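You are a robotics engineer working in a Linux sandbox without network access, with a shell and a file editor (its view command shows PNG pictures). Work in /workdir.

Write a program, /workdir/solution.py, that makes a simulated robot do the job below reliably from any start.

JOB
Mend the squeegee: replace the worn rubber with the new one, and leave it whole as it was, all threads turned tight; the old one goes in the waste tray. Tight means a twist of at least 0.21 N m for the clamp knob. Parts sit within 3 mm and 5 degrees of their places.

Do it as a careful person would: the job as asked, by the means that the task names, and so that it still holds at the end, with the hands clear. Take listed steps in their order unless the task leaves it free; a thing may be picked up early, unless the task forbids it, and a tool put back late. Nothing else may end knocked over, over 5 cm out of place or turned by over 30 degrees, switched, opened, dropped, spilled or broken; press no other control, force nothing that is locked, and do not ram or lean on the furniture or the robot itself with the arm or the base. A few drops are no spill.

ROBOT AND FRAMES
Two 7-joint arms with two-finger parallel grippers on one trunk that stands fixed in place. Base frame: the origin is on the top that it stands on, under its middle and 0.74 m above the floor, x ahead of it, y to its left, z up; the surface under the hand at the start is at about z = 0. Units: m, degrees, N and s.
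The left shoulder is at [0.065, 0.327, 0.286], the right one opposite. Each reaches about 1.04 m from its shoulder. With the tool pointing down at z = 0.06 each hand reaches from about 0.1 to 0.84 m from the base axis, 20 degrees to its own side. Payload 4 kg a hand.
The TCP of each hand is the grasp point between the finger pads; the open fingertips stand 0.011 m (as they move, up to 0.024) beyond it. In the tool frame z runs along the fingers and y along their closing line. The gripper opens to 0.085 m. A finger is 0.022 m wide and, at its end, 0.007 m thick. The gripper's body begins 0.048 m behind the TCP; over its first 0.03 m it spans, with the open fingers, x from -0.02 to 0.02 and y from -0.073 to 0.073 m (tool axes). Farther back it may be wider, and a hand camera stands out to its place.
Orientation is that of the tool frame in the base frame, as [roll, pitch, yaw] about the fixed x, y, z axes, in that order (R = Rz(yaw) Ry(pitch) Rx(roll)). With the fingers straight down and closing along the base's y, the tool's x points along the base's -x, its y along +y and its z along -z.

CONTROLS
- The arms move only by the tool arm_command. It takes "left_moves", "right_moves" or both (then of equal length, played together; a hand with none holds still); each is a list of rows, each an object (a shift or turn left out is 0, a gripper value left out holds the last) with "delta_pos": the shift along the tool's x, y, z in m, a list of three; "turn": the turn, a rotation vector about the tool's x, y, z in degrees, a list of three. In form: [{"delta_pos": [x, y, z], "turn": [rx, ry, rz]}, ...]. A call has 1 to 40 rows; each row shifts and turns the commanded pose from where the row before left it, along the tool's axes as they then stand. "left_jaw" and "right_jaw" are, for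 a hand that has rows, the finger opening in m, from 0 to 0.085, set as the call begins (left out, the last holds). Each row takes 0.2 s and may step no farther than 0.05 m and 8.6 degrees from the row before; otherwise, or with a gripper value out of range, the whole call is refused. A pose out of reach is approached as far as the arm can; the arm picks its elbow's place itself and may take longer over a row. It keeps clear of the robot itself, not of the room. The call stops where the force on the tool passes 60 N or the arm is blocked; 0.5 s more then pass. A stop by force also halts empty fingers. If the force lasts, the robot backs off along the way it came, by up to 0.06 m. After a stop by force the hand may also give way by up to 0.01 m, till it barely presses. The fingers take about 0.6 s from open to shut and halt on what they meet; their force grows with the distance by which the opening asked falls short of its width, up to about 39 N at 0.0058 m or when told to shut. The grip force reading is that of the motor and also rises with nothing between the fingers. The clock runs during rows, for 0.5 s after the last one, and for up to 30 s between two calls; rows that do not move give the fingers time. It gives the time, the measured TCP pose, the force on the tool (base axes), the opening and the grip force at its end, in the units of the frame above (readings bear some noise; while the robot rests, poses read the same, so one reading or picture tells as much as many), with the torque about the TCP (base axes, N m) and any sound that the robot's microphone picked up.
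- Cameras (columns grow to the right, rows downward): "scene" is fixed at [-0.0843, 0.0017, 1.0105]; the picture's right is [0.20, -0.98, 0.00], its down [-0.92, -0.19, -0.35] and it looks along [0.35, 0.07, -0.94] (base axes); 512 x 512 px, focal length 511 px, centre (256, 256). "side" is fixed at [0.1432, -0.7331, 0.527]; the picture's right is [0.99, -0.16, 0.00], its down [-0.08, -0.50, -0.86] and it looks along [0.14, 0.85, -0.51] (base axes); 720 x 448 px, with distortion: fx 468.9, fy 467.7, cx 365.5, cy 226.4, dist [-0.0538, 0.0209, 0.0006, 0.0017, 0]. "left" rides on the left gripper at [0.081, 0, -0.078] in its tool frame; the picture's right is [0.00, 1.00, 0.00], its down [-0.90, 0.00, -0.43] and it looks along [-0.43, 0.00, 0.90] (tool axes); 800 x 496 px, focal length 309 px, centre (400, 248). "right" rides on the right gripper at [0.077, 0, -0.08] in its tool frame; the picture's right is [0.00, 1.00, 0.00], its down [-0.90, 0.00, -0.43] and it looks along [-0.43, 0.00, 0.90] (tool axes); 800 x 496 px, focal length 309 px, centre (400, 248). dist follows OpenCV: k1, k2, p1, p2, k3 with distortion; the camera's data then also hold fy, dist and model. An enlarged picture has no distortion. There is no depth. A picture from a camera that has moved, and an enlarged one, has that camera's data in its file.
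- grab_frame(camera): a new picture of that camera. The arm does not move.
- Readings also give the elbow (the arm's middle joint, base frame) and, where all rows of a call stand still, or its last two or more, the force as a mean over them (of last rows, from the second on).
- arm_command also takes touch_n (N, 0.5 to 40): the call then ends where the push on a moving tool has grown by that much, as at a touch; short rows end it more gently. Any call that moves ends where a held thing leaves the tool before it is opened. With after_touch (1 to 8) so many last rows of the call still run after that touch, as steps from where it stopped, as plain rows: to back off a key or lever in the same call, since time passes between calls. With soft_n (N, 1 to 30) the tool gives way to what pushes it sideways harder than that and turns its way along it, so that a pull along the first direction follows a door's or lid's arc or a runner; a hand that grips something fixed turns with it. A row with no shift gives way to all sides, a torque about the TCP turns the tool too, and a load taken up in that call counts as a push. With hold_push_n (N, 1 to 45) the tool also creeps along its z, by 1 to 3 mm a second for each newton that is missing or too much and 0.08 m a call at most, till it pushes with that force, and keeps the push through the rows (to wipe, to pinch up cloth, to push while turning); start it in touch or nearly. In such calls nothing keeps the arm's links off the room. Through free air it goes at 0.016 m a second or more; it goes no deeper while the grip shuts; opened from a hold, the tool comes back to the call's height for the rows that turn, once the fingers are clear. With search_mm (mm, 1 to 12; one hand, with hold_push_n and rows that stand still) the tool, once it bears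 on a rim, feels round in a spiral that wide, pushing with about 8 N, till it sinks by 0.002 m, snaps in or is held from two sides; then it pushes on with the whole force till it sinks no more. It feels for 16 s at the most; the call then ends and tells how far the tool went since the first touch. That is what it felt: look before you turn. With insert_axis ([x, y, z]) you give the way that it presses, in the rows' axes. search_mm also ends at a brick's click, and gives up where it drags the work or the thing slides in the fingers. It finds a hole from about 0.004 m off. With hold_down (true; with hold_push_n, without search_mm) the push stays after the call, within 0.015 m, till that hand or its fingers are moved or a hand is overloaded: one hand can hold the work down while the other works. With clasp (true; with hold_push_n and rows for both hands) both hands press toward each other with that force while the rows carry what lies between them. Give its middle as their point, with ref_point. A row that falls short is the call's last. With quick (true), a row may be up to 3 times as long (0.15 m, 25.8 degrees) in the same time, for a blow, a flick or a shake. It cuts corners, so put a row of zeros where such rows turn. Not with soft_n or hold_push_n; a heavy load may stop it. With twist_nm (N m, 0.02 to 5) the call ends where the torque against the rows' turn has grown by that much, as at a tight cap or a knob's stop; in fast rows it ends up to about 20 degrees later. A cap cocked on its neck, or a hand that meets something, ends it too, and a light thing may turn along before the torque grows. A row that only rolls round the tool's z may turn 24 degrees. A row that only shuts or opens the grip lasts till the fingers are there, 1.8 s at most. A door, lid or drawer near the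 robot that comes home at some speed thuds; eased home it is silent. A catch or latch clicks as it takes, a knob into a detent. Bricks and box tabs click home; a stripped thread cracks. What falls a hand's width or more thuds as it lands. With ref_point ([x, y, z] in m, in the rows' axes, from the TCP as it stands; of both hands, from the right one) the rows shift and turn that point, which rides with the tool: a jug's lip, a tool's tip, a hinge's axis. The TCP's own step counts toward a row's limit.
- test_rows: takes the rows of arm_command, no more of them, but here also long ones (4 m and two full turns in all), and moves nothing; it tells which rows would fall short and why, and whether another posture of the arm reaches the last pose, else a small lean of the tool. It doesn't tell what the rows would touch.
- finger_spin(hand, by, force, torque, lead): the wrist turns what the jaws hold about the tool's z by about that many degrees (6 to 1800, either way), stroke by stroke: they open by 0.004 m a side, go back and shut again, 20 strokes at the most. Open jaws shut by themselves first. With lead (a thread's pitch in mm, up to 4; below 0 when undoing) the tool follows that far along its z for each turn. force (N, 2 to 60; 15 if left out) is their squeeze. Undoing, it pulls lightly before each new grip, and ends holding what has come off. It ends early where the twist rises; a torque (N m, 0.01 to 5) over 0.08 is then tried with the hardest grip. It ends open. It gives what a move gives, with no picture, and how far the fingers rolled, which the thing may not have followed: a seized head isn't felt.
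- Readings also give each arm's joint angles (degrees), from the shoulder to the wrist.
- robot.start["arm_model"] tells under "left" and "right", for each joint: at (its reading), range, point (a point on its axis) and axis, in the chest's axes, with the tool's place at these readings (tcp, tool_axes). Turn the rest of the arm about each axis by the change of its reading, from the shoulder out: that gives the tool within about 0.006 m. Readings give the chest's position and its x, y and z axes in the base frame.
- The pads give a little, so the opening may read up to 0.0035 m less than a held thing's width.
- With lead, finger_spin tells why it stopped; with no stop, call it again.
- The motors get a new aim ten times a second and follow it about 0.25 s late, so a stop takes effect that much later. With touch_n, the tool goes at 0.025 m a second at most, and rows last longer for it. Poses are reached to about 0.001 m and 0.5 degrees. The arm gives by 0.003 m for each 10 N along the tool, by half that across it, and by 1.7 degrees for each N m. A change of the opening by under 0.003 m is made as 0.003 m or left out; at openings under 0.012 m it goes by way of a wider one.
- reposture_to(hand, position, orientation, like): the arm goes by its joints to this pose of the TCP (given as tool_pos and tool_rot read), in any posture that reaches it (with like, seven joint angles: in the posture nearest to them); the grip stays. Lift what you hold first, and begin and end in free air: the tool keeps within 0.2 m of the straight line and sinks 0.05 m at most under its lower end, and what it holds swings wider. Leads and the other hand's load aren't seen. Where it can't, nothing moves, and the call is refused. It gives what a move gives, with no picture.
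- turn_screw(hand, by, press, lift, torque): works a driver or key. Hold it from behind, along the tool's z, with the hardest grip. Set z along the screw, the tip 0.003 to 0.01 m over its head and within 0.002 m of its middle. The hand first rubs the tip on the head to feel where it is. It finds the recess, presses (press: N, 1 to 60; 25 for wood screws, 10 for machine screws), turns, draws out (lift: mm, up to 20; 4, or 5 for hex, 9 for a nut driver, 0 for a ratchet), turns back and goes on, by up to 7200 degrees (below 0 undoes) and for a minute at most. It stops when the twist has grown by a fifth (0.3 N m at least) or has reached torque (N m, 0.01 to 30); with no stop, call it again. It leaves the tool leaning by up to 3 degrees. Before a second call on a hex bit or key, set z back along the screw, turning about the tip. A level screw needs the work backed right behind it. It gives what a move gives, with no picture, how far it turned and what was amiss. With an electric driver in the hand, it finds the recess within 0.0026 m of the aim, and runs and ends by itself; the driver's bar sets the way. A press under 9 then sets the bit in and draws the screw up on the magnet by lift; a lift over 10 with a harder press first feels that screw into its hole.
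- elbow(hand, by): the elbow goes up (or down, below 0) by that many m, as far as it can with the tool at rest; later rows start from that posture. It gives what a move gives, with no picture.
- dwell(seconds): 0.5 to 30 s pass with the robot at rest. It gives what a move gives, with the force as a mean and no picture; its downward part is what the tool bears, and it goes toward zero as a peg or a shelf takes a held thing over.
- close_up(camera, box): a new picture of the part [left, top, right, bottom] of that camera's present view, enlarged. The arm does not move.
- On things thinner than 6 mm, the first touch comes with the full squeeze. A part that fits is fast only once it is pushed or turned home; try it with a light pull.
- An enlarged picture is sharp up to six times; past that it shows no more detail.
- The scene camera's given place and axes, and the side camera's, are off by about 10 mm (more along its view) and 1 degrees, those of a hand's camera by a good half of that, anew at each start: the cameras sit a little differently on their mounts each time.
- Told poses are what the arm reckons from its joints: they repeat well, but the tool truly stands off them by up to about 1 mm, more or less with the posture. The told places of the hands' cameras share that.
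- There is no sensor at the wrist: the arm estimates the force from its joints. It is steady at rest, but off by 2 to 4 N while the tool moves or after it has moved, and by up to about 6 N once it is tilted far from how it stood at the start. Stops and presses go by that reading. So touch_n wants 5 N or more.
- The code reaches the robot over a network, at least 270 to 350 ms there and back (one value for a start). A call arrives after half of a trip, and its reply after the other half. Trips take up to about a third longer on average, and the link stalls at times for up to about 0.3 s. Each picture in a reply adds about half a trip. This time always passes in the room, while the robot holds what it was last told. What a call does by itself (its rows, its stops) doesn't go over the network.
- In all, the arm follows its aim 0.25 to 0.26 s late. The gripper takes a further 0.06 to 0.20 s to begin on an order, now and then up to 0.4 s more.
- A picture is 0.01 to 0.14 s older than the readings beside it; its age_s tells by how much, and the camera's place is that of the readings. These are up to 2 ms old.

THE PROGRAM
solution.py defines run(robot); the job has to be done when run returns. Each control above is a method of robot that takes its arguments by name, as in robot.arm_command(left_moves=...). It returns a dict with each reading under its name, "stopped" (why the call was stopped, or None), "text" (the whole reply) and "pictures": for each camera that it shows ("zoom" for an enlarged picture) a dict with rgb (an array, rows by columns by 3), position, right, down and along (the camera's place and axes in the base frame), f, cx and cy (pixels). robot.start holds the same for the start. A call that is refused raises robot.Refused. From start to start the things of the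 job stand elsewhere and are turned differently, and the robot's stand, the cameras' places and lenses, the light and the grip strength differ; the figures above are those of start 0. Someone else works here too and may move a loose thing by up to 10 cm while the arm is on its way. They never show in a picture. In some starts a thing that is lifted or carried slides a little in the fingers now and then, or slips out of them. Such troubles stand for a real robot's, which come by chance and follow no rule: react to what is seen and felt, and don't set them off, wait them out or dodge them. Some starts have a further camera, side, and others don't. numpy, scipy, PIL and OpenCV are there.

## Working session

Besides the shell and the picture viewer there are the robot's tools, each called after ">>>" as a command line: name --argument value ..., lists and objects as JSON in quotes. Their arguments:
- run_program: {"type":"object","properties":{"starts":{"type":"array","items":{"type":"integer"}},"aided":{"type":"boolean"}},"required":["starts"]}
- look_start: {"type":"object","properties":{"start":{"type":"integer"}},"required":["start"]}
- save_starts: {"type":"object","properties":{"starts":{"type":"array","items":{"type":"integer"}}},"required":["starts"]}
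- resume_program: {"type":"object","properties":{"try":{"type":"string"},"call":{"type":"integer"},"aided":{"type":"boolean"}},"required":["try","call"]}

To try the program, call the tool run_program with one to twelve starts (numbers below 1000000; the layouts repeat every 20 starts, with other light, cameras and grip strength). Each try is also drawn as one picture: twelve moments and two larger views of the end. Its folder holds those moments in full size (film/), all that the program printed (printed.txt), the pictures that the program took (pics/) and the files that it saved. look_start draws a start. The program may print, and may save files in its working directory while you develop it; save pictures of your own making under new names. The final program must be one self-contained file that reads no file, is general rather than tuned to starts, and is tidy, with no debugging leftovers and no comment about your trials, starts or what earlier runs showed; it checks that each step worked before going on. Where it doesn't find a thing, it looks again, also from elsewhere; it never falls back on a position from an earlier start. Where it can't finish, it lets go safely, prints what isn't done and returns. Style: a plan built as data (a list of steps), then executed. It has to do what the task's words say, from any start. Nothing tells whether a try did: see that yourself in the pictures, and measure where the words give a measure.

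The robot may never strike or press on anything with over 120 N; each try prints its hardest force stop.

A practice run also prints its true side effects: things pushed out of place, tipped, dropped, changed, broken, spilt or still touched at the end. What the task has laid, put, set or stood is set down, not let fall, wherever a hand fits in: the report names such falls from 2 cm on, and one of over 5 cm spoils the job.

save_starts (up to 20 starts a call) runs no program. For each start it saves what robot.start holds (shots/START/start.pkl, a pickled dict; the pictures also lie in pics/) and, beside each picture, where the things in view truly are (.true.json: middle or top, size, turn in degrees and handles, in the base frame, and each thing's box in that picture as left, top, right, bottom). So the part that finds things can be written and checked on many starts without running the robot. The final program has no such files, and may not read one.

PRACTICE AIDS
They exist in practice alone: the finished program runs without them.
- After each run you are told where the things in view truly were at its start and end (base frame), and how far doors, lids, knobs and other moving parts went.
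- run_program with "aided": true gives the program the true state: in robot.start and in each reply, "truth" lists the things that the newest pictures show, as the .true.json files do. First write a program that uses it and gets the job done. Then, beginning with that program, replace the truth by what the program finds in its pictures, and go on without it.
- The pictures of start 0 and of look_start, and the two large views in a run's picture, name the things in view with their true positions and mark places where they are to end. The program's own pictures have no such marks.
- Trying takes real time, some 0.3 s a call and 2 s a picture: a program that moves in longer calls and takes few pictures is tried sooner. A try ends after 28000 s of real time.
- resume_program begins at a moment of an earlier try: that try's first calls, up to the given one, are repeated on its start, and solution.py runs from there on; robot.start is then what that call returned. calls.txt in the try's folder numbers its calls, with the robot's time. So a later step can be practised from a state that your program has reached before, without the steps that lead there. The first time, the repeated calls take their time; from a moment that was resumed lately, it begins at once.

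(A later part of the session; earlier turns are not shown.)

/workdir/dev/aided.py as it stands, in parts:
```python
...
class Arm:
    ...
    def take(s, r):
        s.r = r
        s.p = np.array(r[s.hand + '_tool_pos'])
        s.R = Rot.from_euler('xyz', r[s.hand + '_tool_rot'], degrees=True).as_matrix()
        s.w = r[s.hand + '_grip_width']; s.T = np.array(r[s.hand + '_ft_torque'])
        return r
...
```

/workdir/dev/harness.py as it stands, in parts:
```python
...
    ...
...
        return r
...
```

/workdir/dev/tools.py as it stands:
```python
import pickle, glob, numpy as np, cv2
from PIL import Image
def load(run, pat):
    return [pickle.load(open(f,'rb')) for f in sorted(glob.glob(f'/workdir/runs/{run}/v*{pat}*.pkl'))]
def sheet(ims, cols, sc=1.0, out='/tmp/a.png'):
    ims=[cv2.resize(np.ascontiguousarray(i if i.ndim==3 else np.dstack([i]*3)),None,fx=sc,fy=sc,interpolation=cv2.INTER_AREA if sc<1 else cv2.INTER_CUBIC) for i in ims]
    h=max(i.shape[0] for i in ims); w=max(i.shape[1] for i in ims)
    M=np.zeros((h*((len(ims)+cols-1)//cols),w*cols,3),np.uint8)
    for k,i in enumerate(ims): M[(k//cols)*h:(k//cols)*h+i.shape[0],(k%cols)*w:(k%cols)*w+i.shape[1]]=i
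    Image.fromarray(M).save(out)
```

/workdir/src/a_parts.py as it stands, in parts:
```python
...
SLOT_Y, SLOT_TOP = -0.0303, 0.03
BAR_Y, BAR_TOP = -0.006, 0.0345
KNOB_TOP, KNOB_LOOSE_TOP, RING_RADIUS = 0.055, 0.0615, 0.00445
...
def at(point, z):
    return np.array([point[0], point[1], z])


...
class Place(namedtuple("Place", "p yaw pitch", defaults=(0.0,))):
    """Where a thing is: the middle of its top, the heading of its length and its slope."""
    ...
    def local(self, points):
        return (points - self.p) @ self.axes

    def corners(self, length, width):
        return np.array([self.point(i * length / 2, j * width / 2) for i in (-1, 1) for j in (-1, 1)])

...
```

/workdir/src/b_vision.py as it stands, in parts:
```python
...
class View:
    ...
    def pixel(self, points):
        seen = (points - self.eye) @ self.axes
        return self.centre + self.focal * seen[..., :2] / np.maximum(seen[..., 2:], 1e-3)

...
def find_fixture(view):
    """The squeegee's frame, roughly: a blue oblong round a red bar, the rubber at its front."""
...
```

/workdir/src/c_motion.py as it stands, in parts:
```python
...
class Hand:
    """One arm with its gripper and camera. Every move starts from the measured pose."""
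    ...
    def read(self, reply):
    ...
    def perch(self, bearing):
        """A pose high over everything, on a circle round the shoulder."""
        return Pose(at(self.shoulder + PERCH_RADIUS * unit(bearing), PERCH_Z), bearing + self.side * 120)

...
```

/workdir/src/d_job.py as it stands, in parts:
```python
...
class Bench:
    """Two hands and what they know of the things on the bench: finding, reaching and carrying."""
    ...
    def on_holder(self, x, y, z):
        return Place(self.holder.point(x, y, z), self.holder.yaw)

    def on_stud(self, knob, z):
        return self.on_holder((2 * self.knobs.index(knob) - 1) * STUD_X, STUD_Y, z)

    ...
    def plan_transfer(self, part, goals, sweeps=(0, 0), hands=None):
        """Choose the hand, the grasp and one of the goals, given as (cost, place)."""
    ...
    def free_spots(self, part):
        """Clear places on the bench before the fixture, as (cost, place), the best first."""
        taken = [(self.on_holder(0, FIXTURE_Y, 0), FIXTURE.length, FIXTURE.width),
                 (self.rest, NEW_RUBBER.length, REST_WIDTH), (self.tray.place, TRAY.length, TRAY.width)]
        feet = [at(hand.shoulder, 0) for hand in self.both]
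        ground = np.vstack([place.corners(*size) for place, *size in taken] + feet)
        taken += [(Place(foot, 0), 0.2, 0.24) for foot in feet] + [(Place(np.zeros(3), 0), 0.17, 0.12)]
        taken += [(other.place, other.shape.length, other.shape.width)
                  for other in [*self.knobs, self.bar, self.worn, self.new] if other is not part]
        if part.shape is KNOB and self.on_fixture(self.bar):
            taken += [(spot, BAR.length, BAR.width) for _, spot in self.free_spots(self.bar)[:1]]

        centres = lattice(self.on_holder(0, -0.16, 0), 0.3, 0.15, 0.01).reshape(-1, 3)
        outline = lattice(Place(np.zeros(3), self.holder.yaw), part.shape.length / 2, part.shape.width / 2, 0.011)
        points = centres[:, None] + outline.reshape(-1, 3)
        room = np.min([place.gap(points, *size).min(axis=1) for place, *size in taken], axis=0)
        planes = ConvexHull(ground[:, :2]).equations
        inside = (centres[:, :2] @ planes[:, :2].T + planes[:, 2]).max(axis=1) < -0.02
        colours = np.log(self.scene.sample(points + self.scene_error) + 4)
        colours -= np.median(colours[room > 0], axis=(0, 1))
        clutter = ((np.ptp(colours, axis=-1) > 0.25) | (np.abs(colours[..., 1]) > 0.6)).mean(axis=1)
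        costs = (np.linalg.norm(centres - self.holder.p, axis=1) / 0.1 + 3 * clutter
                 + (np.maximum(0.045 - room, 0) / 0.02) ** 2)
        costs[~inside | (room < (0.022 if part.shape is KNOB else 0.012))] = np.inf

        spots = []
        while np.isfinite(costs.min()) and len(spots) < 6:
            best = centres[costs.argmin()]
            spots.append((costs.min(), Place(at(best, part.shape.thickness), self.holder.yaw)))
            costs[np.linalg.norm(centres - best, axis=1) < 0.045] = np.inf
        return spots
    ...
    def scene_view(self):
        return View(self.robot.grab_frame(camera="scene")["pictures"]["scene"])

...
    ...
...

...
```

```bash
            found = [Place(top, last.yaw) for top in find_knobs(views, last.p, 0.04)
                     if not self.is_other_knob(part, top, 0.015)]
            return min(found, key=lambda place: round(apart(place.p, last.p), 2), default=None)

        view = hand.look()
        place = min(find_slabs(view, part.shape, last), key=lambda place: apart(place.p, last.p), default=None)
        if place is None or apart(place.p, last.p) > 0.15:
            return None
        for level in (last.p[2], part.shape.thickness):
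            if abs(place.p[2] - level) < 0.004 and abs(place.pitch) < 2 and not self.on_fixture(part):
                place = fit_slab(view, part.shape, Place(view.relevel(place.p, level), place.yaw), stiff=True) or place
                break
        return bar_heading(view, place) if part.shape is BAR else place

    def locate(self, hand, part):
        """Bring a part's place up to date; it is a trouble if it lies far from where it was."""
        last, place = part.place, self.sight(hand, part)
        if place:
            part.place = place
        else:
            self.search(part)
        if not place or apart(place.p, last.p) > 0.035:
            raise Trouble(f"the {part.name} was not where it had been seen")

    def measure_holder(self, hand, yaw):
        """Bring the squeegee's frame up to date, from the tips of its bare studs."""
        for offset in (0.045, 0.02, 0.06):
            pose = Pose(at(self.holder.point(0, STUD_Y) + (0.08 - offset) * unit(yaw), LOOK_Z), yaw)
            hand.travel(pose, jaw=0.085)
            guesses = [self.on_stud(knob, STUD_TOP).p for knob in self.knobs]
            tips = [find_stud(hand.look(guess, 0.012), guess) for guess in guesses]
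            if all(tip is not None for tip in tips) and abs(apart(*tips) - 2 * STUD_X) < 0.001:
                self.holder = holder_from(tips)
                return

    # Handling

    def approach(self, hand, part, pose):
        """Open the fingers round a part, going by what the hand sees on its way."""
        for _ in range(4):
            hand.travel(pose.shifted(HOVER * UP), jaw=part.grip.opening)
            self.locate(hand, part)
            turn = 0 if part.shape is KNOB else wrap(part.place.yaw - pose.yaw, 180)
            last, pose = pose, part.grasp(part.place, pose.yaw + turn, pose.tilt)
            if pose.near(last, 0.006, 3):
                break
        hand.settle(pose.shifted(0.02 * UP))
        if hand.lower(pose, 12, 0.005) > 0.003:
            raise Trouble(f"the fingers met something over the {part.name}")

    def seize(self, hand, part):
        hand.set_jaw(0.0)
        if abs(hand.opening - part.grip.width) > 0.005:
            raise Trouble(f"the fingers missed the {part.name}")
        part.fix_in(hand, part.place)
        self.see_in_hand(hand, part)
        self.held = part

    def see_in_hand(self, hand, part):
        """Measure a held part anew; returns how far it lies from where it was thought to be."""
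        part.follow(hand)
        last = part.place
        if part.shape is KNOB:
            rings = find_rings(hand.look(last.p, 0.02), last.p, 0.012)
            place = Place(rings[0], last.yaw) if rings else None
        else:
            place = fit_slab(hand.look(), part.shape, last)
        if place is None or np.linalg.norm(place.p - last.p) > 0.02:
            return np.inf
        part.fix_in(hand, place)
        return np.linalg.norm(place.p - last.p)

    def carry(self, hand, part, put):
        """Lift a held part and take it to a little over a pose."""
        part.follow(hand)
        height = hand.pose.p[2] - part.place.p[2] + part.shape.thickness + CARRY_BOTTOM
        hand.move(hand.pose.raised(height), 0.012)
        hand.travel(put.shifted(SET_DOWN * UP), height, 0.025)

    def aim(self, hand, part, goal):
        """The tool's pose that brings a held part to a goal, as it sits in the fingers now."""
        if abs(hand.opening - part.grip.width) > 0.005:
            raise Trouble(f"the {part.name} has slipped out")
        part.follow(hand)
        pose = hand.pose
        if part.shape is KNOB:
            pose = pose._replace(tilt=0.0)
        else:
            slope = part.place.pitch * np.cos(np.radians(part.place.yaw - pose.yaw))
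            pose = Pose(pose.p, pose.yaw + wrap(goal.yaw - part.place.yaw, 180), pose.tilt - slope)
        return pose._replace(p=goal.p - pose.axes @ part.in_tool[0])

    def set_down(self, hand, part, goal):
        """Lower a held part till it bears; returns how far over its goal that was."""
        pose = self.aim(hand, part, goal)
        hand.settle(pose.shifted(SET_DOWN * UP))
        return hand.lower(pose.shifted(-0.004 * UP), 5, 0.002) - 0.004

    def insert(self, hand, part, goal):
        """Set a held part into a seat that it only just fits."""
        for x, y in NUDGES:
            self.see_in_hand(hand, part)
            if self.set_down(hand, part, goal._replace(p=goal.point(0.0008 * x, 0.0008 * y))) < 0.003:
                return
            hand.move(self.aim(hand, part, goal).shifted(SET_DOWN * UP), 0.006)
        raise Trouble(f"the {part.name} did not go into its seat")

    def release(self, hand, part, goal):
        """Open the fingers, rise and see where the part lies."""
        part.follow(hand)
        part.place = Place(at(part.place.p, goal.p[2]), hand.pose.yaw if part.shape is KNOB else part.place.yaw)
        hand.set_jaw(part.grip.opening)
        self.held = None
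        hand.move(hand.pose.shifted(HOVER * UP), 0.02)

    def lay(self, hand, part, goal):
        self.see_in_hand(hand, part)
        if self.set_down(hand, part, goal) > 0.012:
            raise Trouble(f"something is in the way of the {part.name}")
        self.release(hand, part, goal)

    def put_aside(self, hand, part):
        """Lay a held part on a free spot, in whatever grasp it is held."""
        part.follow(hand)
        transfers = [Transfer(cost + strain + abs(put.yaw - hand.pose.yaw) / 60, hand, None, put, spot)
                     for cost, spot in self.free_spots(part)
                     for strain, put in self.stances(hand, part, spot, hand.pose.tilt)]
        transfer = self.choose(transfers, lambda t: [t.put])
        self.carry(hand, part, transfer.put)
        self.lay(hand, part, transfer.goal)

    def let_go(self):
        """After a trouble: set down what is held, open the fingers and rise."""
        hand, part = self.working, self.held
        if hand is None or hand.perched:
            return
        if part and abs(hand.opening - part.grip.width) < 0.005:
            try:
                self.put_aside(hand, part)
            except Trouble:
                hand.lower(hand.pose._replace(p=at(hand.pose.p, 0.02)), 5, 0.003)
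        if self.held:
            part.follow(hand)
            part.place = Place(at(part.place.p, part.shape.thickness), part.place.yaw)
            self.held = None
        if hand.pose.p[2] < TRAVEL_Z - 0.005:
            hand.set_jaw(min(hand.opening + 0.016, 0.085))
            hand.move(hand.pose.raised(TRAVEL_Z), 0.02)


class Mending(Bench):
    """The steps of the job. Each one checks its result, and may be begun again after a trouble."""

    def find_squeegee(self):
        for hand in self.both:
            hand.move(hand.pose.raised(PERCH_Z))
        self.holder = find_fixture(self.scene_view())
        if self.holder is None:
            for hand in self.both:
                hand.retire(hand.bearing(hand.pose.p) + hand.side * 25)
            raise Trouble("the squeegee was not found")
        self.hands = [hand for hand in self.both if self.holder.local(hand.shoulder)[1] < 0.1] or self.both
        for hand in self.both:
            hand.retire(hand.side * 75 if hand in self.hands else 0)
        self.scene = self.scene_view()
        self.holder = find_fixture(self.scene) or self.holder

    def calibrate(self):
        """Find how each hand's camera sits on its mount, by looking at the knobs from several sides."""
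        rough = self.holder
        for hand in sorted(self.hands, key=lambda hand: apart(hand.shoulder, rough.p)):
            self.use(hand)
            yaws = rough.yaw + np.arange(-540, 541, 180)
            first = min(yaws, key=lambda yaw: abs(yaw - hand.bearing(rough.p) - hand.side * 90))
            sightings = []
            for turn, z, aside in ((0, 0.2, -0.03), (0, 0.11, 0), (90, 0.16, -0.03), (180, 0.11, -0.02), (180, 0.2, 0)):
                pose = Pose(self.holder.point(0, aside, z), first + hand.side * turn)
                if not hand.can_reach([pose]):
                    continue
                hand.travel(pose)
                knobs = [self.on_stud(knob, KNOB_TOP).p for knob in self.knobs]
                view = hand.look(knobs, 0.045)
                rings = [find_rings(view, knob, 0.045) for knob in knobs]
                sightings += [(view, index, view.pixel(found[0])) for index, found in enumerate(rings) if found]
                if all(rings) and len(sightings) == 2:
                    self.holder = holder_from([found[0] for found in rings])
            if len(sightings) < 6:
                raise Trouble(f"the {hand.name} hand did not see the knobs")
            correction, knobs, miss = solve_mount(sightings, knobs)
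            if miss > 0.001 or abs(apart(*knobs) - 2 * STUD_X) > 0.002:
                raise Trouble(f"the views of the {hand.name} hand do not agree")
            hand.correction, self.holder = correction, holder_from(knobs)

        self.scene_error = (find_fixture(self.scene) or rough).p - self.holder.p
        for knob in self.knobs:
            knob.place = self.on_stud(knob, KNOB_TOP)
        self.bar.place = self.on_holder(0, BAR_Y, BAR_TOP)
        self.worn.place = self.on_holder(0, SLOT_Y, SLOT_TOP)

    def find_supplies(self):
        for part, level in ((self.new, REST_TOP + NEW_RUBBER.thickness), (self.tray, TRAY.thickness)):
            found = [place for place in rough_slabs(self.scene, part.shape, level) if apart(place.p, self.holder.p) < 0.6]
            if found:
                place = min(found, key=lambda place: apart(place.p, self.holder.p))
                part.place = Place(place.p - self.scene_error, place.yaw)
            else:
                self.search(part, level)
        self.rest = self.new.place

    def take_off(self, knob):
        """Undo a knob and lay it aside."""
        if apart(knob.place.p, self.on_stud(knob, 0).p) > 0.006:
            return self.clear_away(knob)
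        _, hand, take, put, spot = self.plan_transfer(knob, self.free_spots(knob), (STROKE, 0))
        self.approach(hand, knob, take)
        turns = THREAD_TURNS - (knob.place.p[2] - KNOB_TOP) / THREAD_PITCH
        for _ in range(int(min(turns, THREAD_TURNS) * 360 / STROKE - 0.5)):
            hand.stroke(STROKE)
        for _ in range(10):
            if hand.read(self.robot.finger_spin(hand=hand.name, by=-STROKE, force=30, torque=0.6,
                                                lead=-1000 * THREAD_PITCH))["stopped"]:
                break
            hand.roll(take.yaw - hand.pose.yaw, KNOB_GRIP.opening - 0.004)
        if abs(hand.opening - KNOB_GRIP.width) > 0.004:
            raise Trouble(f"the {knob.name} did not come off")
        knob.place = Place(hand.pose.p - (take.p - knob.place.p) * UP, hand.pose.yaw)
        self.seize(hand, knob)
        self.carry(hand, knob, put)
        self.lay(hand, knob, spot)
        self.confirm_aside(hand, knob)

    def clear_away(self, part):
        """Lay a part aside, off the fixture."""
        _, hand, take, put, spot = self.plan_transfer(part, self.free_spots(part))
        self.approach(hand, part, take)
        self.seize(hand, part)
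        self.carry(hand, part, put)
        self.lay(hand, part, spot)
        self.confirm_aside(hand, part)

    def confirm_aside(self, hand, part):
        self.locate(hand, part)
        if part.place.p[2] > part.shape.thickness + 0.004:
            raise Trouble(f"the {part.name} does not lie on the bench")

    def in_tray(self):
        return Place(at(self.tray.place.p, TRAY_FLOOR + WORN_RUBBER.thickness), self.tray.place.yaw)

    def throw_out_worn(self):
        """Lay the worn rubber in the waste tray."""
        _, hand, take, put, _ = self.plan_transfer(self.worn, [(0, self.in_tray())])
        hand.travel(put.raised(LOOK_Z), jaw=0.085)
        self.locate(hand, self.tray)
        goal = self.in_tray()
        put = self.worn.grasp(goal, put.yaw + wrap(goal.yaw - put.yaw, 180), put.tilt)
        self.approach(hand, self.worn, take)
        self.seize(hand, self.worn)
        self.carry(hand, self.worn, put.raised(put.p[2] + 0.035))
        tray = fit_slab(hand.look(), TRAY, self.tray.place, stiff=True, ends=False)
        if tray is None or abs(self.tray.place.local(tray.p)[1]) > 0.006:
            raise Trouble("the waste tray was not where it had been seen")
        self.lay(hand, self.worn, goal)
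        hand.move(hand.pose.raised(LOOK_Z))
        view = hand.look()
        self.tray.place = min(find_slabs(view, TRAY, self.tray.place), default=self.tray.place,
                              key=lambda place: apart(place.p, goal.p))
        inside = lattice(self.in_tray(), TRAY.length / 2, TRAY.width / 2, 0.002)
        under = lattice(self.worn.place, WORN_RUBBER.length / 2, WORN_RUBBER.width / 4, 0.002)
        if (has_colour(view.sample(under), WORN_RUBBER.colour)[view.shows(under)].mean() < 0.5
                or self.tray.place.gap(under, TRAY.length, TRAY.width).max() > 0):
            raise Trouble("the worn rubber does not lie in the tray")

    def seat(self, part, y, top):
        """Put the new rubber or the bar in its place on the holder."""
        _, hand, take, put, _ = self.plan_transfer(part, [(0, self.on_holder(0, y, top))])
        if not self.on_fixture(part):
            self.measure_holder(hand, put.yaw)
        goal = self.on_holder(0, y, top)
        self.approach(hand, part, take)
        if part.shape is BAR and abs(wrap(put.yaw - hand.pose.yaw - goal.yaw + part.place.yaw)) > 90:
            raise Trouble("the clamp bar lies the other way round")
        self.seize(hand, part)
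        self.carry(hand, part, put)
        self.insert(hand, part, goal)
        self.release(hand, part, goal)
        self.locate(hand, part)
        if not part.lies_at(goal, 0.003):
            raise Trouble(f"the {part.name} does not lie in its seat")

    def put_on(self, knob):
        """Set a knob on its stud, down to the start of the thread."""
        goal = self.on_stud(knob, KNOB_LOOSE_TOP)
        _, hand, take, put, _ = self.plan_transfer(knob, [(0, goal)], (0, -STROKE))
        hand.travel(put.raised(0.14).shifted(0.025 * unit(put.yaw)), jaw=KNOB_GRIP.opening)
        tip = at(goal.p, STUD_TOP)
        seen = find_stud(hand.look(tip, 0.012), tip)
        if seen is not None:
            goal = goal._replace(p=at(seen, KNOB_LOOSE_TOP))
        self.approach(hand, knob, take)
        self.seize(hand, knob)
        self.carry(hand, knob, put)
        if self.see_in_hand(hand, knob) > 0.001:
            raise Trouble(f"the {knob.name} has slid in the fingers")
        if self.set_down(hand, knob, goal) > 0.003:
            hand.play([STILL] * 3, hold_push_n=8, search_mm=3)
            knob.follow(hand)
            if knob.place.p[2] > KNOB_LOOSE_TOP + 0.003:
                raise Trouble(f"the {knob.name} did not go onto its stud")
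        self.release(hand, knob, goal)
        self.locate(hand, knob)
        if not knob.lies_at(goal, 0.003):
            raise Trouble(f"the {knob.name} does not sit on its stud")

    def turn_tight(self, knob):
        """Run a knob down its thread in quick strokes, then tighten it in small, measured turns."""
        transfers = [Transfer(cost + abs(pose.yaw - hand.pose.yaw) / 400, hand, pose, None, None) for hand in self.hands
                     for cost, pose in self.stances(hand, knob, knob.place, 0, -STROKE)]
        _, hand, take, _, _ = self.choose(transfers, lambda t: [t.take, t.take.turned(-STROKE)])
        self.approach(hand, knob, take)
        turns = min((knob.place.p[2] - KNOB_TOP) / THREAD_PITCH, THREAD_TURNS)
        for _ in range(int(turns * 360 / STROKE - 0.5)):
            self.free_twists.setdefault(hand, []).append(hand.stroke(-STROKE))
        self.tighten(hand)
        hand.set_jaw(KNOB_GRIP.opening)
        hand.move(hand.pose.shifted(HOVER * UP), 0.02)
        knob.place = knob.place._replace(p=at(knob.place.p, KNOB_TOP))
        self.locate(hand, knob)
        if not knob.lies_at(self.on_stud(knob, KNOB_TOP), 0.003, 0.002):
            raise Trouble(f"the {knob.name} has not come down on the bar")

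    def tighten(self, hand):
        """Turn till the twist, averaged over several readings, is well over what counts as tight."""
        zero = np.mean(self.free_twists[hand])
        for _ in range(6):
            hand.set_jaw(0.0)
            turned, twists = 0.0, [0.0] * 8
            while turned < STROKE:
                angle = min(5.0 if np.mean(twists[-3:]) < 0.5 * TIGHT_NM else 1.5, STROKE - turned)
                hand.roll(-angle, rise=-THREAD_PITCH * angle / 360)
                turned += angle
                twists.append(hand.twist - zero)
                if np.mean(twists[-8:]) > 1.5 * TIGHT_NM:
                    return
            if np.mean(twists[-16:]) > 1.25 * TIGHT_NM:
                return
            hand.roll(STROKE, KNOB_GRIP.opening - 0.004)
        raise Trouble("the knob does not get tight")

    free_twists = {}


Step = namedtuple("Step", "aim action arguments", defaults=((),))


def make_plan(job):
    first, second = job.knobs
    return [
        Step("find the squeegee", job.find_squeegee),
        Step("calibrate the hands' cameras", job.calibrate),
        Step("find the new rubber and the waste tray", job.find_supplies),
        Step("take off the first knob", job.take_off, [first]),
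        Step("take off the second knob", job.take_off, [second]),
        Step("lift off the clamp bar", job.clear_away, [job.bar]),
        Step("lay the worn rubber in the waste tray", job.throw_out_worn),
        Step("lay the new rubber in the holder", job.seat, [job.new, SLOT_Y, SLOT_TOP]),
        Step("put the clamp bar back", job.seat, [job.bar, BAR_Y, BAR_TOP]),
        Step("put the first knob on", job.put_on, [first]),
        Step("turn the first knob tight", job.turn_tight, [first]),
        Step("put the second knob on", job.put_on, [second]),
        Step("turn the second knob tight", job.turn_tight, [second]),
        Step("take the hands clear", job.retire),
    ]


def attempt(job, action, *arguments):
    """Whether an action went through."""
    try:
        action(*arguments)
        return True
    except (Trouble, job.robot.Refused) as trouble:
        print(f"  {trouble}")
        return False


def perform(job, step):
    """Carry out a step, beginning it again after each trouble."""
    for _ in range(ATTEMPTS):
        if attempt(job, step.action, *step.arguments):
            return True
        attempt(job, job.let_go)
    return False


def run(robot):
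    job = Mending(robot)
    plan = make_plan(job)
    for index, step in enumerate(plan):
        print(f"{index + 1}. {step.aim}")
        if not perform(job, step):
            attempt(job, job.retire)
            print("Not done: " + "; ".join(rest.aim for rest in plan[index:]))
            return
    print("The squeegee is mended.")
E
cat > ../dev/harness.py <<'E'


# ==== DEV HARNESS ====
import time as _time, pickle as _pickle, traceback as _tb, builtins as _b
np.set_printoptions(precision=1, suppress=True, linewidth=200)
_log = open('log.txt', 'w')
_S = dict(t=0, truth={}, n=0)
def L(*a):
    _b.print(f"[{_S['t']:.0f} #{_S['n']}]", *a, file=_log, flush=True)
def print(*a):
    L('##', *a); _b.print(f"[{_S['t']:.0f}]", *a)
def _true(part):
    name = 'clamp knob' if part.shape is KNOB else part.name
    ts = _S['truth'].get(name)
    if not ts or part.place is None: return None
    t = min(ts, key=lambda t: apart(t['centre'], part.place.p))
    top = {'clamp knob': .0103, 'clamp bar': -.0055, 'waste tray': .015}.get(name, .005)
    return Place(np.array(t['centre']) + top * UP, t['yaw'], t.get('tilt', 0))
def _err(part):
    t = _true(part)
    s = f"{part.name} at {part.place.p * 1e3} yaw {part.place.yaw:.1f} pitch {part.place.pitch:.1f}"
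    return s if t is None else s + f" ERR {(part.place.p - t.p) * 1e3} {wrap(part.place.yaw - t.yaw, 180):.1f} tilt {t.pitch}"
class _Robot:
    def __init__(s, r): s.r, s.start, s.Refused = r, r.start, r.Refused
    def __getattr__(s, name):
        def call(**k):
            try: rep = getattr(s.r, name)(**k)
            except s.r.Refused as e:
                L('REFUSED', name, e); raise
            _S['n'] += 1; _S['t'] = rep.get('t', _S['t'])
            if rep.get('truth'):
                for n in {t['name'] for t in rep['truth']}: _S['truth'][n] = [t for t in rep['truth'] if t['name'] == n and 'centre' in t]
            extra = ' | '.join(l for l in rep['text'].split('\n') if not l.startswith(('t:', 'left_', 'right_', 'chest', 'left joints', 'right joints')))
            if extra and name not in ('grab_frame', 'close_up') and 'every row is in reach' not in extra: L('  >', name, extra[:260])
            return rep
        return call
def _wrap(cls, name, after):
    old = getattr(cls, name)
    def new(self, *a, **k):
        r = old(self, *a, **k)
        try: after(self, r, *a, **k)
        except Exception as e: L('log error', name, repr(e))
        return r
    setattr(cls, name, new)
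def _save(hand, view, *a, **k):
    keep = dict(view.__dict__); keep['rgb'] = view.rgb.astype(np.uint8)
    _pickle.dump(dict(view=keep, truth=_S['truth'], around=a), open(f"w{_S['n']:04d}.pkl", 'wb'))
_wrap(Hand, 'look', _save)
_wrap(Hand, 'settle', lambda h, r, pose: L('  settle', (h.pose.p - pose.p) * 1e3, f'{h.pose.yaw - pose.yaw:.2f} {h.pose.tilt - pose.tilt:.2f}'))
_wrap(Hand, 'lower', lambda h, r, pose, *a: L('  lower', (h.pose.p - pose.p) * 1e3, f'{h.pose.yaw - pose.yaw:.2f} {h.pose.tilt - pose.tilt:.2f}'))
_wrap(Bench, 'sight', lambda s, r, hand, part: L('  sight', part.name, 'NONE' if r is None else _err(type('P', (), dict(name=part.name, shape=part.shape, place=r)))))
_wrap(Bench, 'search', lambda s, r, part, *a: L('  search', _err(part)))
_wrap(Bench, 'see_in_hand', lambda s, r, hand, part: L(f'  in hand d={r * 1e3:.1f} w={hand.opening}', part.in_tool[0] * 1e3, _err(part)))
_wrap(Bench, 'choose', lambda s, r, *a: L(f'  choose {r.hand.name} cost {r.cost:.1f}', *[(np.round(p.p * 1e3).tolist(), round(float(p.yaw)), round(float(p.tilt))) for p in (r.take, r.put) if p]))
_wrap(Bench, 'measure_holder', lambda s, r, *a: L('  holder', s.holder.p * 1e3, f'{s.holder.yaw:.2f}', [(t['centre'], t['yaw']) for t in _S['truth'].get('squeegee holder', [])]))
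_wrap(Mending, 'calibrate', lambda s, r: L('  cal', s.holder.p * 1e3, f'{s.holder.yaw:.2f}', [h.correction * 1e3 for h in s.hands], s.scene_error * 1e3, [(t['centre'], t['yaw']) for t in _S['truth'].get('squeegee holder', [])]))
_wrap(Mending, 'find_supplies', lambda s, r: L('  supplies', _err(s.new), _err(s.tray)))
_old_stud = find_stud
def find_stud(view, near, *a):
    r = _old_stud(view, near, *a); L('  stud', None if r is None else (r * 1e3, (r - near) * 1e3)); return r
_old_roll = Hand.roll
def _roll(h, angle, jaw=None, rise=0.0):
    _old_roll(h, angle, jaw, rise)
    if jaw is None or jaw == 0:
        ks = _S['truth'].get('clamp knob'); k = ks and min(ks, key=lambda t: apart(t['centre'], h.pose.p))
        _S.setdefault('rolls', []).append((round(angle, 1), h.twist, h.opening, k and k['yaw']))
Hand.roll = _roll
def _rolls(s, r, *a):
    L('  rolls', ' '.join(f'{a:g}:{t:.2f}:{w * 1e3:.1f}:{y}' for a, t, w, y in _S.pop('rolls', [])))
_wrap(Mending, 'tighten', _rolls); _wrap(Mending, 'take_off', _rolls)
_old_perform = perform
def perform(job, step):
    state = {k: v for k, v in job.__dict__.items()}
    return _old_perform(job, step)
_run = run
def run(robot):
    t0 = _time.time()
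    try: _run(_Robot(robot))
    except Exception:
        L(_tb.format_exc()); _b.print(_tb.format_exc())
    _b.print('real', round(_time.time() - t0))
E
cat > ../build.sh <<'E'
#!/bin/bash
cd /workdir; cat src/a_parts.py src/b_vision.py src/c_motion.py src/d_job.py > solution.py
[ "$1" = dev ] && cat dev/harness.py >> solution.py
python3 -m py_compile solution.py && wc -l solution.py
E
chmod +x ../build.sh; ../build.sh dev; python3 -m pyflakes ../solution.py 2>/dev/null | head
```

```text
1243 solution.py
```

```bash
cd /workdir/dev; cat > t6.py <<'E'
from tools import *
import json, time
exec(''.join(open(f'../src/{f}.py').read() for f in ('a_parts','b_vision','c_motion','d_job')))
np.set_printoptions(precision=2,suppress=True,linewidth=170)
class Mock:
    Refused=KeyError
    def __init__(s,d): s.start=d
    def grab_frame(s,camera): return s.start
Hand.can_reach=lambda s,p:True
Bench.retire=lambda s:None
ims=[]
for s in range(20):
    d=pickle.load(open(f'../shots/{s}/start.pkl','rb')); T={t['name']:t for f in glob.glob(f'../shots/{s}/pics/*.true.json') for t in json.load(open(f))['things']}
    j=Mending(Mock(d)); h=T['squeegee holder']; j.holder=Place(at(h['centre'],0),h['yaw']); j.scene=j.scene_view(); j.scene_error=find_fixture(j.scene).p-j.holder.p
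    j.hands=[hand for hand in j.both if j.holder.local(hand.shoulder)[1]<0.1]
    for hand in j.both: hand.pose=hand.perch(hand.side*75)
    for k in j.knobs: k.place=j.on_stud(k,KNOB_TOP)
    j.bar.place=j.on_holder(0,BAR_Y,BAR_TOP); j.worn.place=j.on_holder(0,SLOT_Y,SLOT_TOP)
    j.rest=j.new.place=Place(at(T['new rubber']['centre'],.024),T['new rubber']['yaw']); j.tray.place=Place(at(T['waste']['top'],.03),T['waste']['yaw'])
    im=d['pictures']['scene']['rgb'].copy(); out=[]; t0=time.time()
    def note(t,part):
        out.append(f"{t.hand.name[0]}{t.cost:.1f}({t.take.yaw:.0f}>{t.put.yaw:.0f}/{t.take.tilt:.0f})"); t.hand.pose=t.put; part.place=t.goal
    try:
        for part,sw in ((j.knobs[0],(120,0)),(j.knobs[1],(120,0)),(j.bar,(0,0))):
            t=j.plan_transfer(part,j.free_spots(part),sw); note(t,part)
            c=j.scene.pixel(t.goal.corners(part.shape.length,part.shape.width)[[0,1,3,2]]+j.scene_error); cv2.polylines(im,[c.astype(np.int32)],True,(255,255,0),1)
        note(j.plan_transfer(j.worn,[(0,j.in_tray())]),j.worn)
        note(j.plan_transfer(j.new,[(0,j.on_holder(0,SLOT_Y,SLOT_TOP))]),j.new)
        note(j.plan_transfer(j.bar,[(0,j.on_holder(0,BAR_Y,BAR_TOP))]),j.bar)
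        for k in j.knobs: note(j.plan_transfer(k,[(0,j.on_stud(k,KNOB_LOOSE_TOP))],(0,-120)),k)
    except Trouble as e: out.append(str(e))
    print(s,*out,round(time.time()-t0,1)); ims.append(im[100:])
sheet(ims,5,0.75)
E
python3 t6.py
```

```text
0 r2.9(-90>30/0) r3.4(-105>30/0) r2.1(-90>-90/0) l0.4(90>100/0) r2.5(-66>-90/20) r0.0(-90>-90/0) r0.7(30>30/0) r0.5(30>15/0) 0.5
1 r2.9(-105>30/0) r3.8(-120>-30/0) r1.6(-90>-90/0) r0.3(-90>-109/0) r1.4(-113>-90/10) r0.0(-90>-90/0) r0.9(30>15/0) r1.0(30>0/0) 0.5
2 r3.1(-105>30/0) r3.4(-105>30/0) r1.7(-90>-90/0) r0.1(-90>-85/0) r0.5(-112>-90/0) r0.0(-90>-90/0) r0.8(30>30/0) r0.7(30>15/0) 0.5
3 r2.6(-105>30/0) r3.3(-105>30/0) r1.7(-90>-90/0) l0.4(90>84/0) l1.8(101>90/10) l0.0(90>90/0) r0.8(30>15/0) r0.7(30>15/0) 0.5
4 r3.1(-105>30/0) r3.5(-135>-30/0) r1.6(-90>-90/0) r2.8(-90>-58/20) l0.8(126>90/0) l0.0(90>90/0) l2.3(90>105/0) l0.6(90>105/0) 0.5
5 r2.9(-105>30/0) r3.8(-120>-30/0) r1.6(-90>-90/0) l1.6(90>71/10) l1.5(68>90/10) l0.0(90>90/0) r0.9(30>15/0) r1.0(30>0/0) 0.6
6 r3.1(-105>30/0) r3.5(-120>-30/0) r1.5(-90>-90/0) l0.7(90>63/0) l2.7(61>90/20) l0.0(90>90/0) r0.8(30>15/0) r1.1(-30>0/0) 0.6
7 r3.7(-240>-120/0) r6.2(-240>-120/0) r2.2(-180>-180/0) r7.5(-180>-203/35) r0.2(-170>-180/0) r0.0(-180>-180/0) r1.7(-120>-120/0) r4.3(-120>-150/0) 0.5
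8 r2.9(-105>30/0) r3.5(-105>30/0) r1.7(-90>-90/0) l0.6(90>109/0) l2.4(65>90/10) l0.0(90>90/0) r0.8(30>15/0) r0.9(30>15/0) 0.5
9 r3.2(-105>30/0) r3.5(-120>-30/0) r1.5(-90>-90/0) l0.4(90>101/0) r0.3(-104>-90/0) r0.0(-90>-90/0) r0.9(30>15/0) r1.1(-30>-15/0) 0.5
10 r3.0(-105>30/0) r3.7(-105>30/0) r1.7(-90>-90/0) l0.3(90>89/0) r0.3(-82>-90/0) r0.0(-90>-90/0) r0.8(30>15/0) r0.9(30>15/0) 0.5
11 r3.2(-135>-30/0) r3.5(-135>-30/0) r1.6(-90>-90/0) r0.2(-90>-78/0) r0.2(-99>-90/0) r0.0(-90>-90/0) r1.1(-30>-15/0) r1.0(-30>-15/0) 0.6
12 r3.2(-135>-30/0) r3.6(-135>-30/0) r1.6(-90>-90/0) r2.0(-90>-87/20) r0.9(-127>-90/0) r0.0(-90>-90/0) r1.1(-30>-15/0) r1.0(-30>-15/0) 0.5
13 r2.9(-105>30/0) no hand reaches there 0.3
14 l2.5(-30>90/0) r3.2(-105>30/0) no hand reaches there 0.5
15 r3.1(-105>30/0) r4.3(-135>-30/0) r1.6(-90>-90/0) r0.6(-90>-57/0) r0.4(-70>-90/0) r0.0(-90>-90/0) r0.9(30>15/0) r1.0(30>0/0) 0.5
16 r3.3(-90>30/0) l3.1(-15>90/0) l2.4(90>90/0) l0.5(90>58/0) r1.3(-92>-90/10) r0.0(-90>-90/0) r0.6(30>30/0) l0.6(90>105/0) 0.5
17 r2.9(-105>30/0) r4.0(-135>-30/0) r1.6(-90>-90/0) l2.3(90>96/10) r0.2(-77>-90/0) r0.0(-90>-90/0) r0.9(30>15/0) r1.0(30>0/0) 0.5
18 r3.0(-105>30/0) r3.7(-105>30/0) r1.7(-90>-90/0) r0.5(-90>-58/0) r1.1(-86>-90/10) r0.0(-90>-90/0) r0.8(30>15/0) r0.9(30>15/0) 0.5
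19 r3.3(-105>30/0) r3.7(-135>-30/0) r1.6(-90>-90/0) l0.6(90>109/0) l0.8(61>90/0) l0.0(90>90/0) l0.9(90>105/0) l0.6(90>105/0) 0.5
```

View /tmp/a.png

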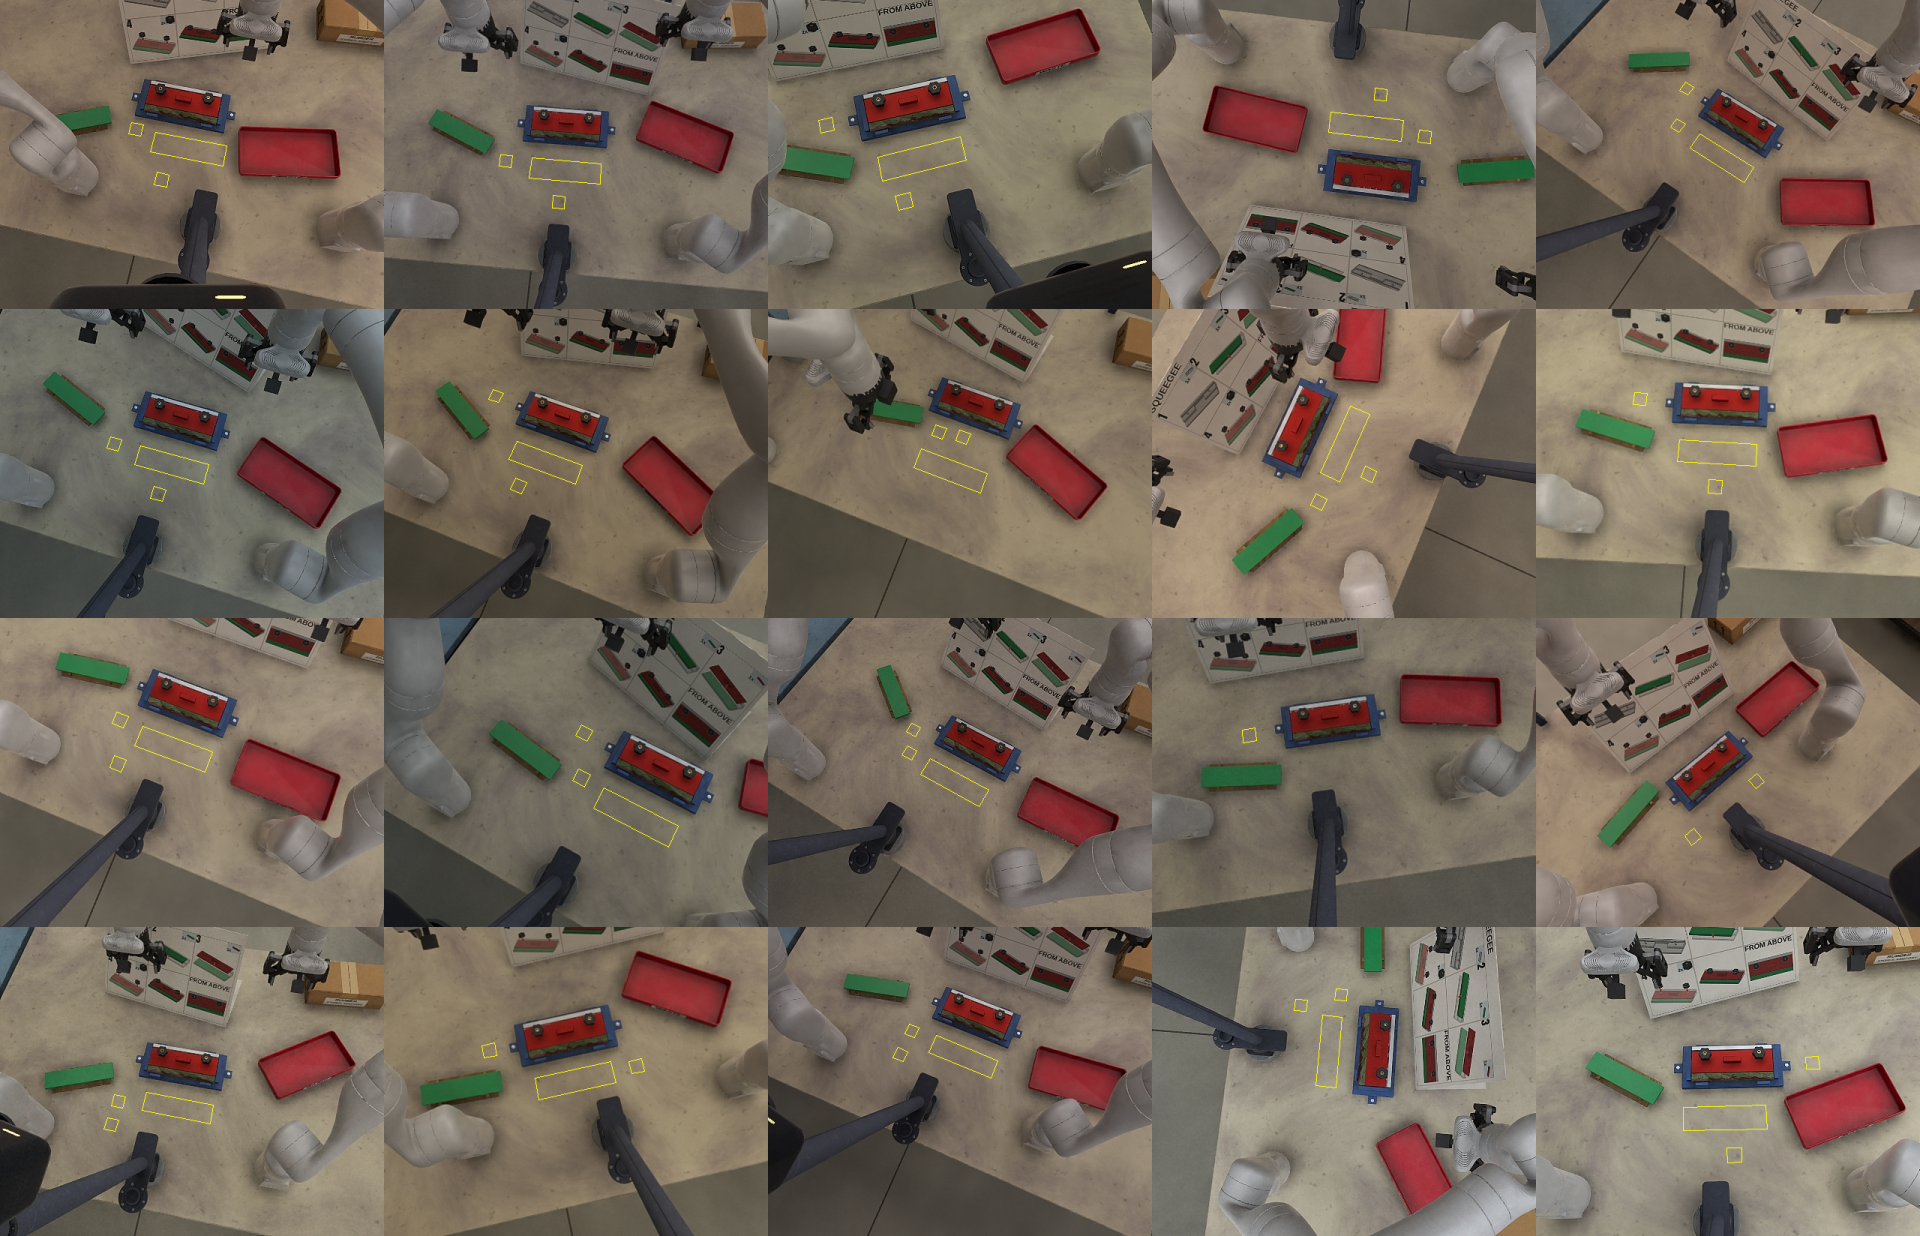

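```bash
cd /workdir/src; python3 - <<'E'
d=open('d_job.py').read()
d=d.replace("taken += [(Place(foot, 0), 0.2, 0.24) for foot in feet] + [(Place(np.zeros(3), 0), 0.17, 0.12)]","taken += [(Place(foot, 0), 0.14, 0.14) for foot in feet] + [(Place(np.zeros(3), 0), 0.13, 0.1)]")
d=d.replace("""        costs = (np.linalg.norm(centres - self.holder.p, axis=1) / 0.1 + 3 * clutter
                 + (np.maximum(0.045 - room, 0) / 0.02) ** 2)""","""        elbow_room = np.min([np.linalg.norm(centres - foot, axis=1) for foot in [*feet, np.zeros(3)]], axis=0)
        costs = (np.linalg.norm(centres - self.holder.p, axis=1) / 0.1 + 3 * clutter
                 + (np.maximum(0.045 - room, 0) / 0.02) ** 2 + (np.maximum(0.17 - elbow_room, 0) / 0.03) ** 2)""")
d=d.replace("planes[:, 2]).max(axis=1) < -0.02","planes[:, 2]).max(axis=1) < 0")
open('d_job.py','w').write(d)
E
cd ../dev; python3 t6.py | sed -n '14,15p;17p'; python3 -c "
from PIL import Image
i=Image.open('/tmp/a.png'); i.crop((1152,618,1920,927)).resize((1536,618)).save('/tmp/b.png')"; ../build.sh dev
```

```text
13 r2.9(-105>30/0) r3.7(-105>30/0) l2.0(90>90/0) l1.4(90>79/10) r0.4(-96>-90/0) l0.0(90>90/0) r0.9(30>15/0) r0.8(30>15/0) 0.5
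14 r2.7(-90>30/0) r3.5(-105>30/0) l4.0(90>90/0) l1.0(90>91/10) r0.4(-80>-90/0) l0.0(90>90/0) r0.6(30>30/0) r0.8(30>15/0) 0.5
16 r3.3(-90>30/0) l3.0(-15>90/0) r1.9(-90>-90/0) r2.0(-90>-122/0) r1.1(-92>-90/10) r0.0(-90>-90/0) r0.6(30>30/0) l0.5(90>105/0) 0.5
1244 solution.py
```

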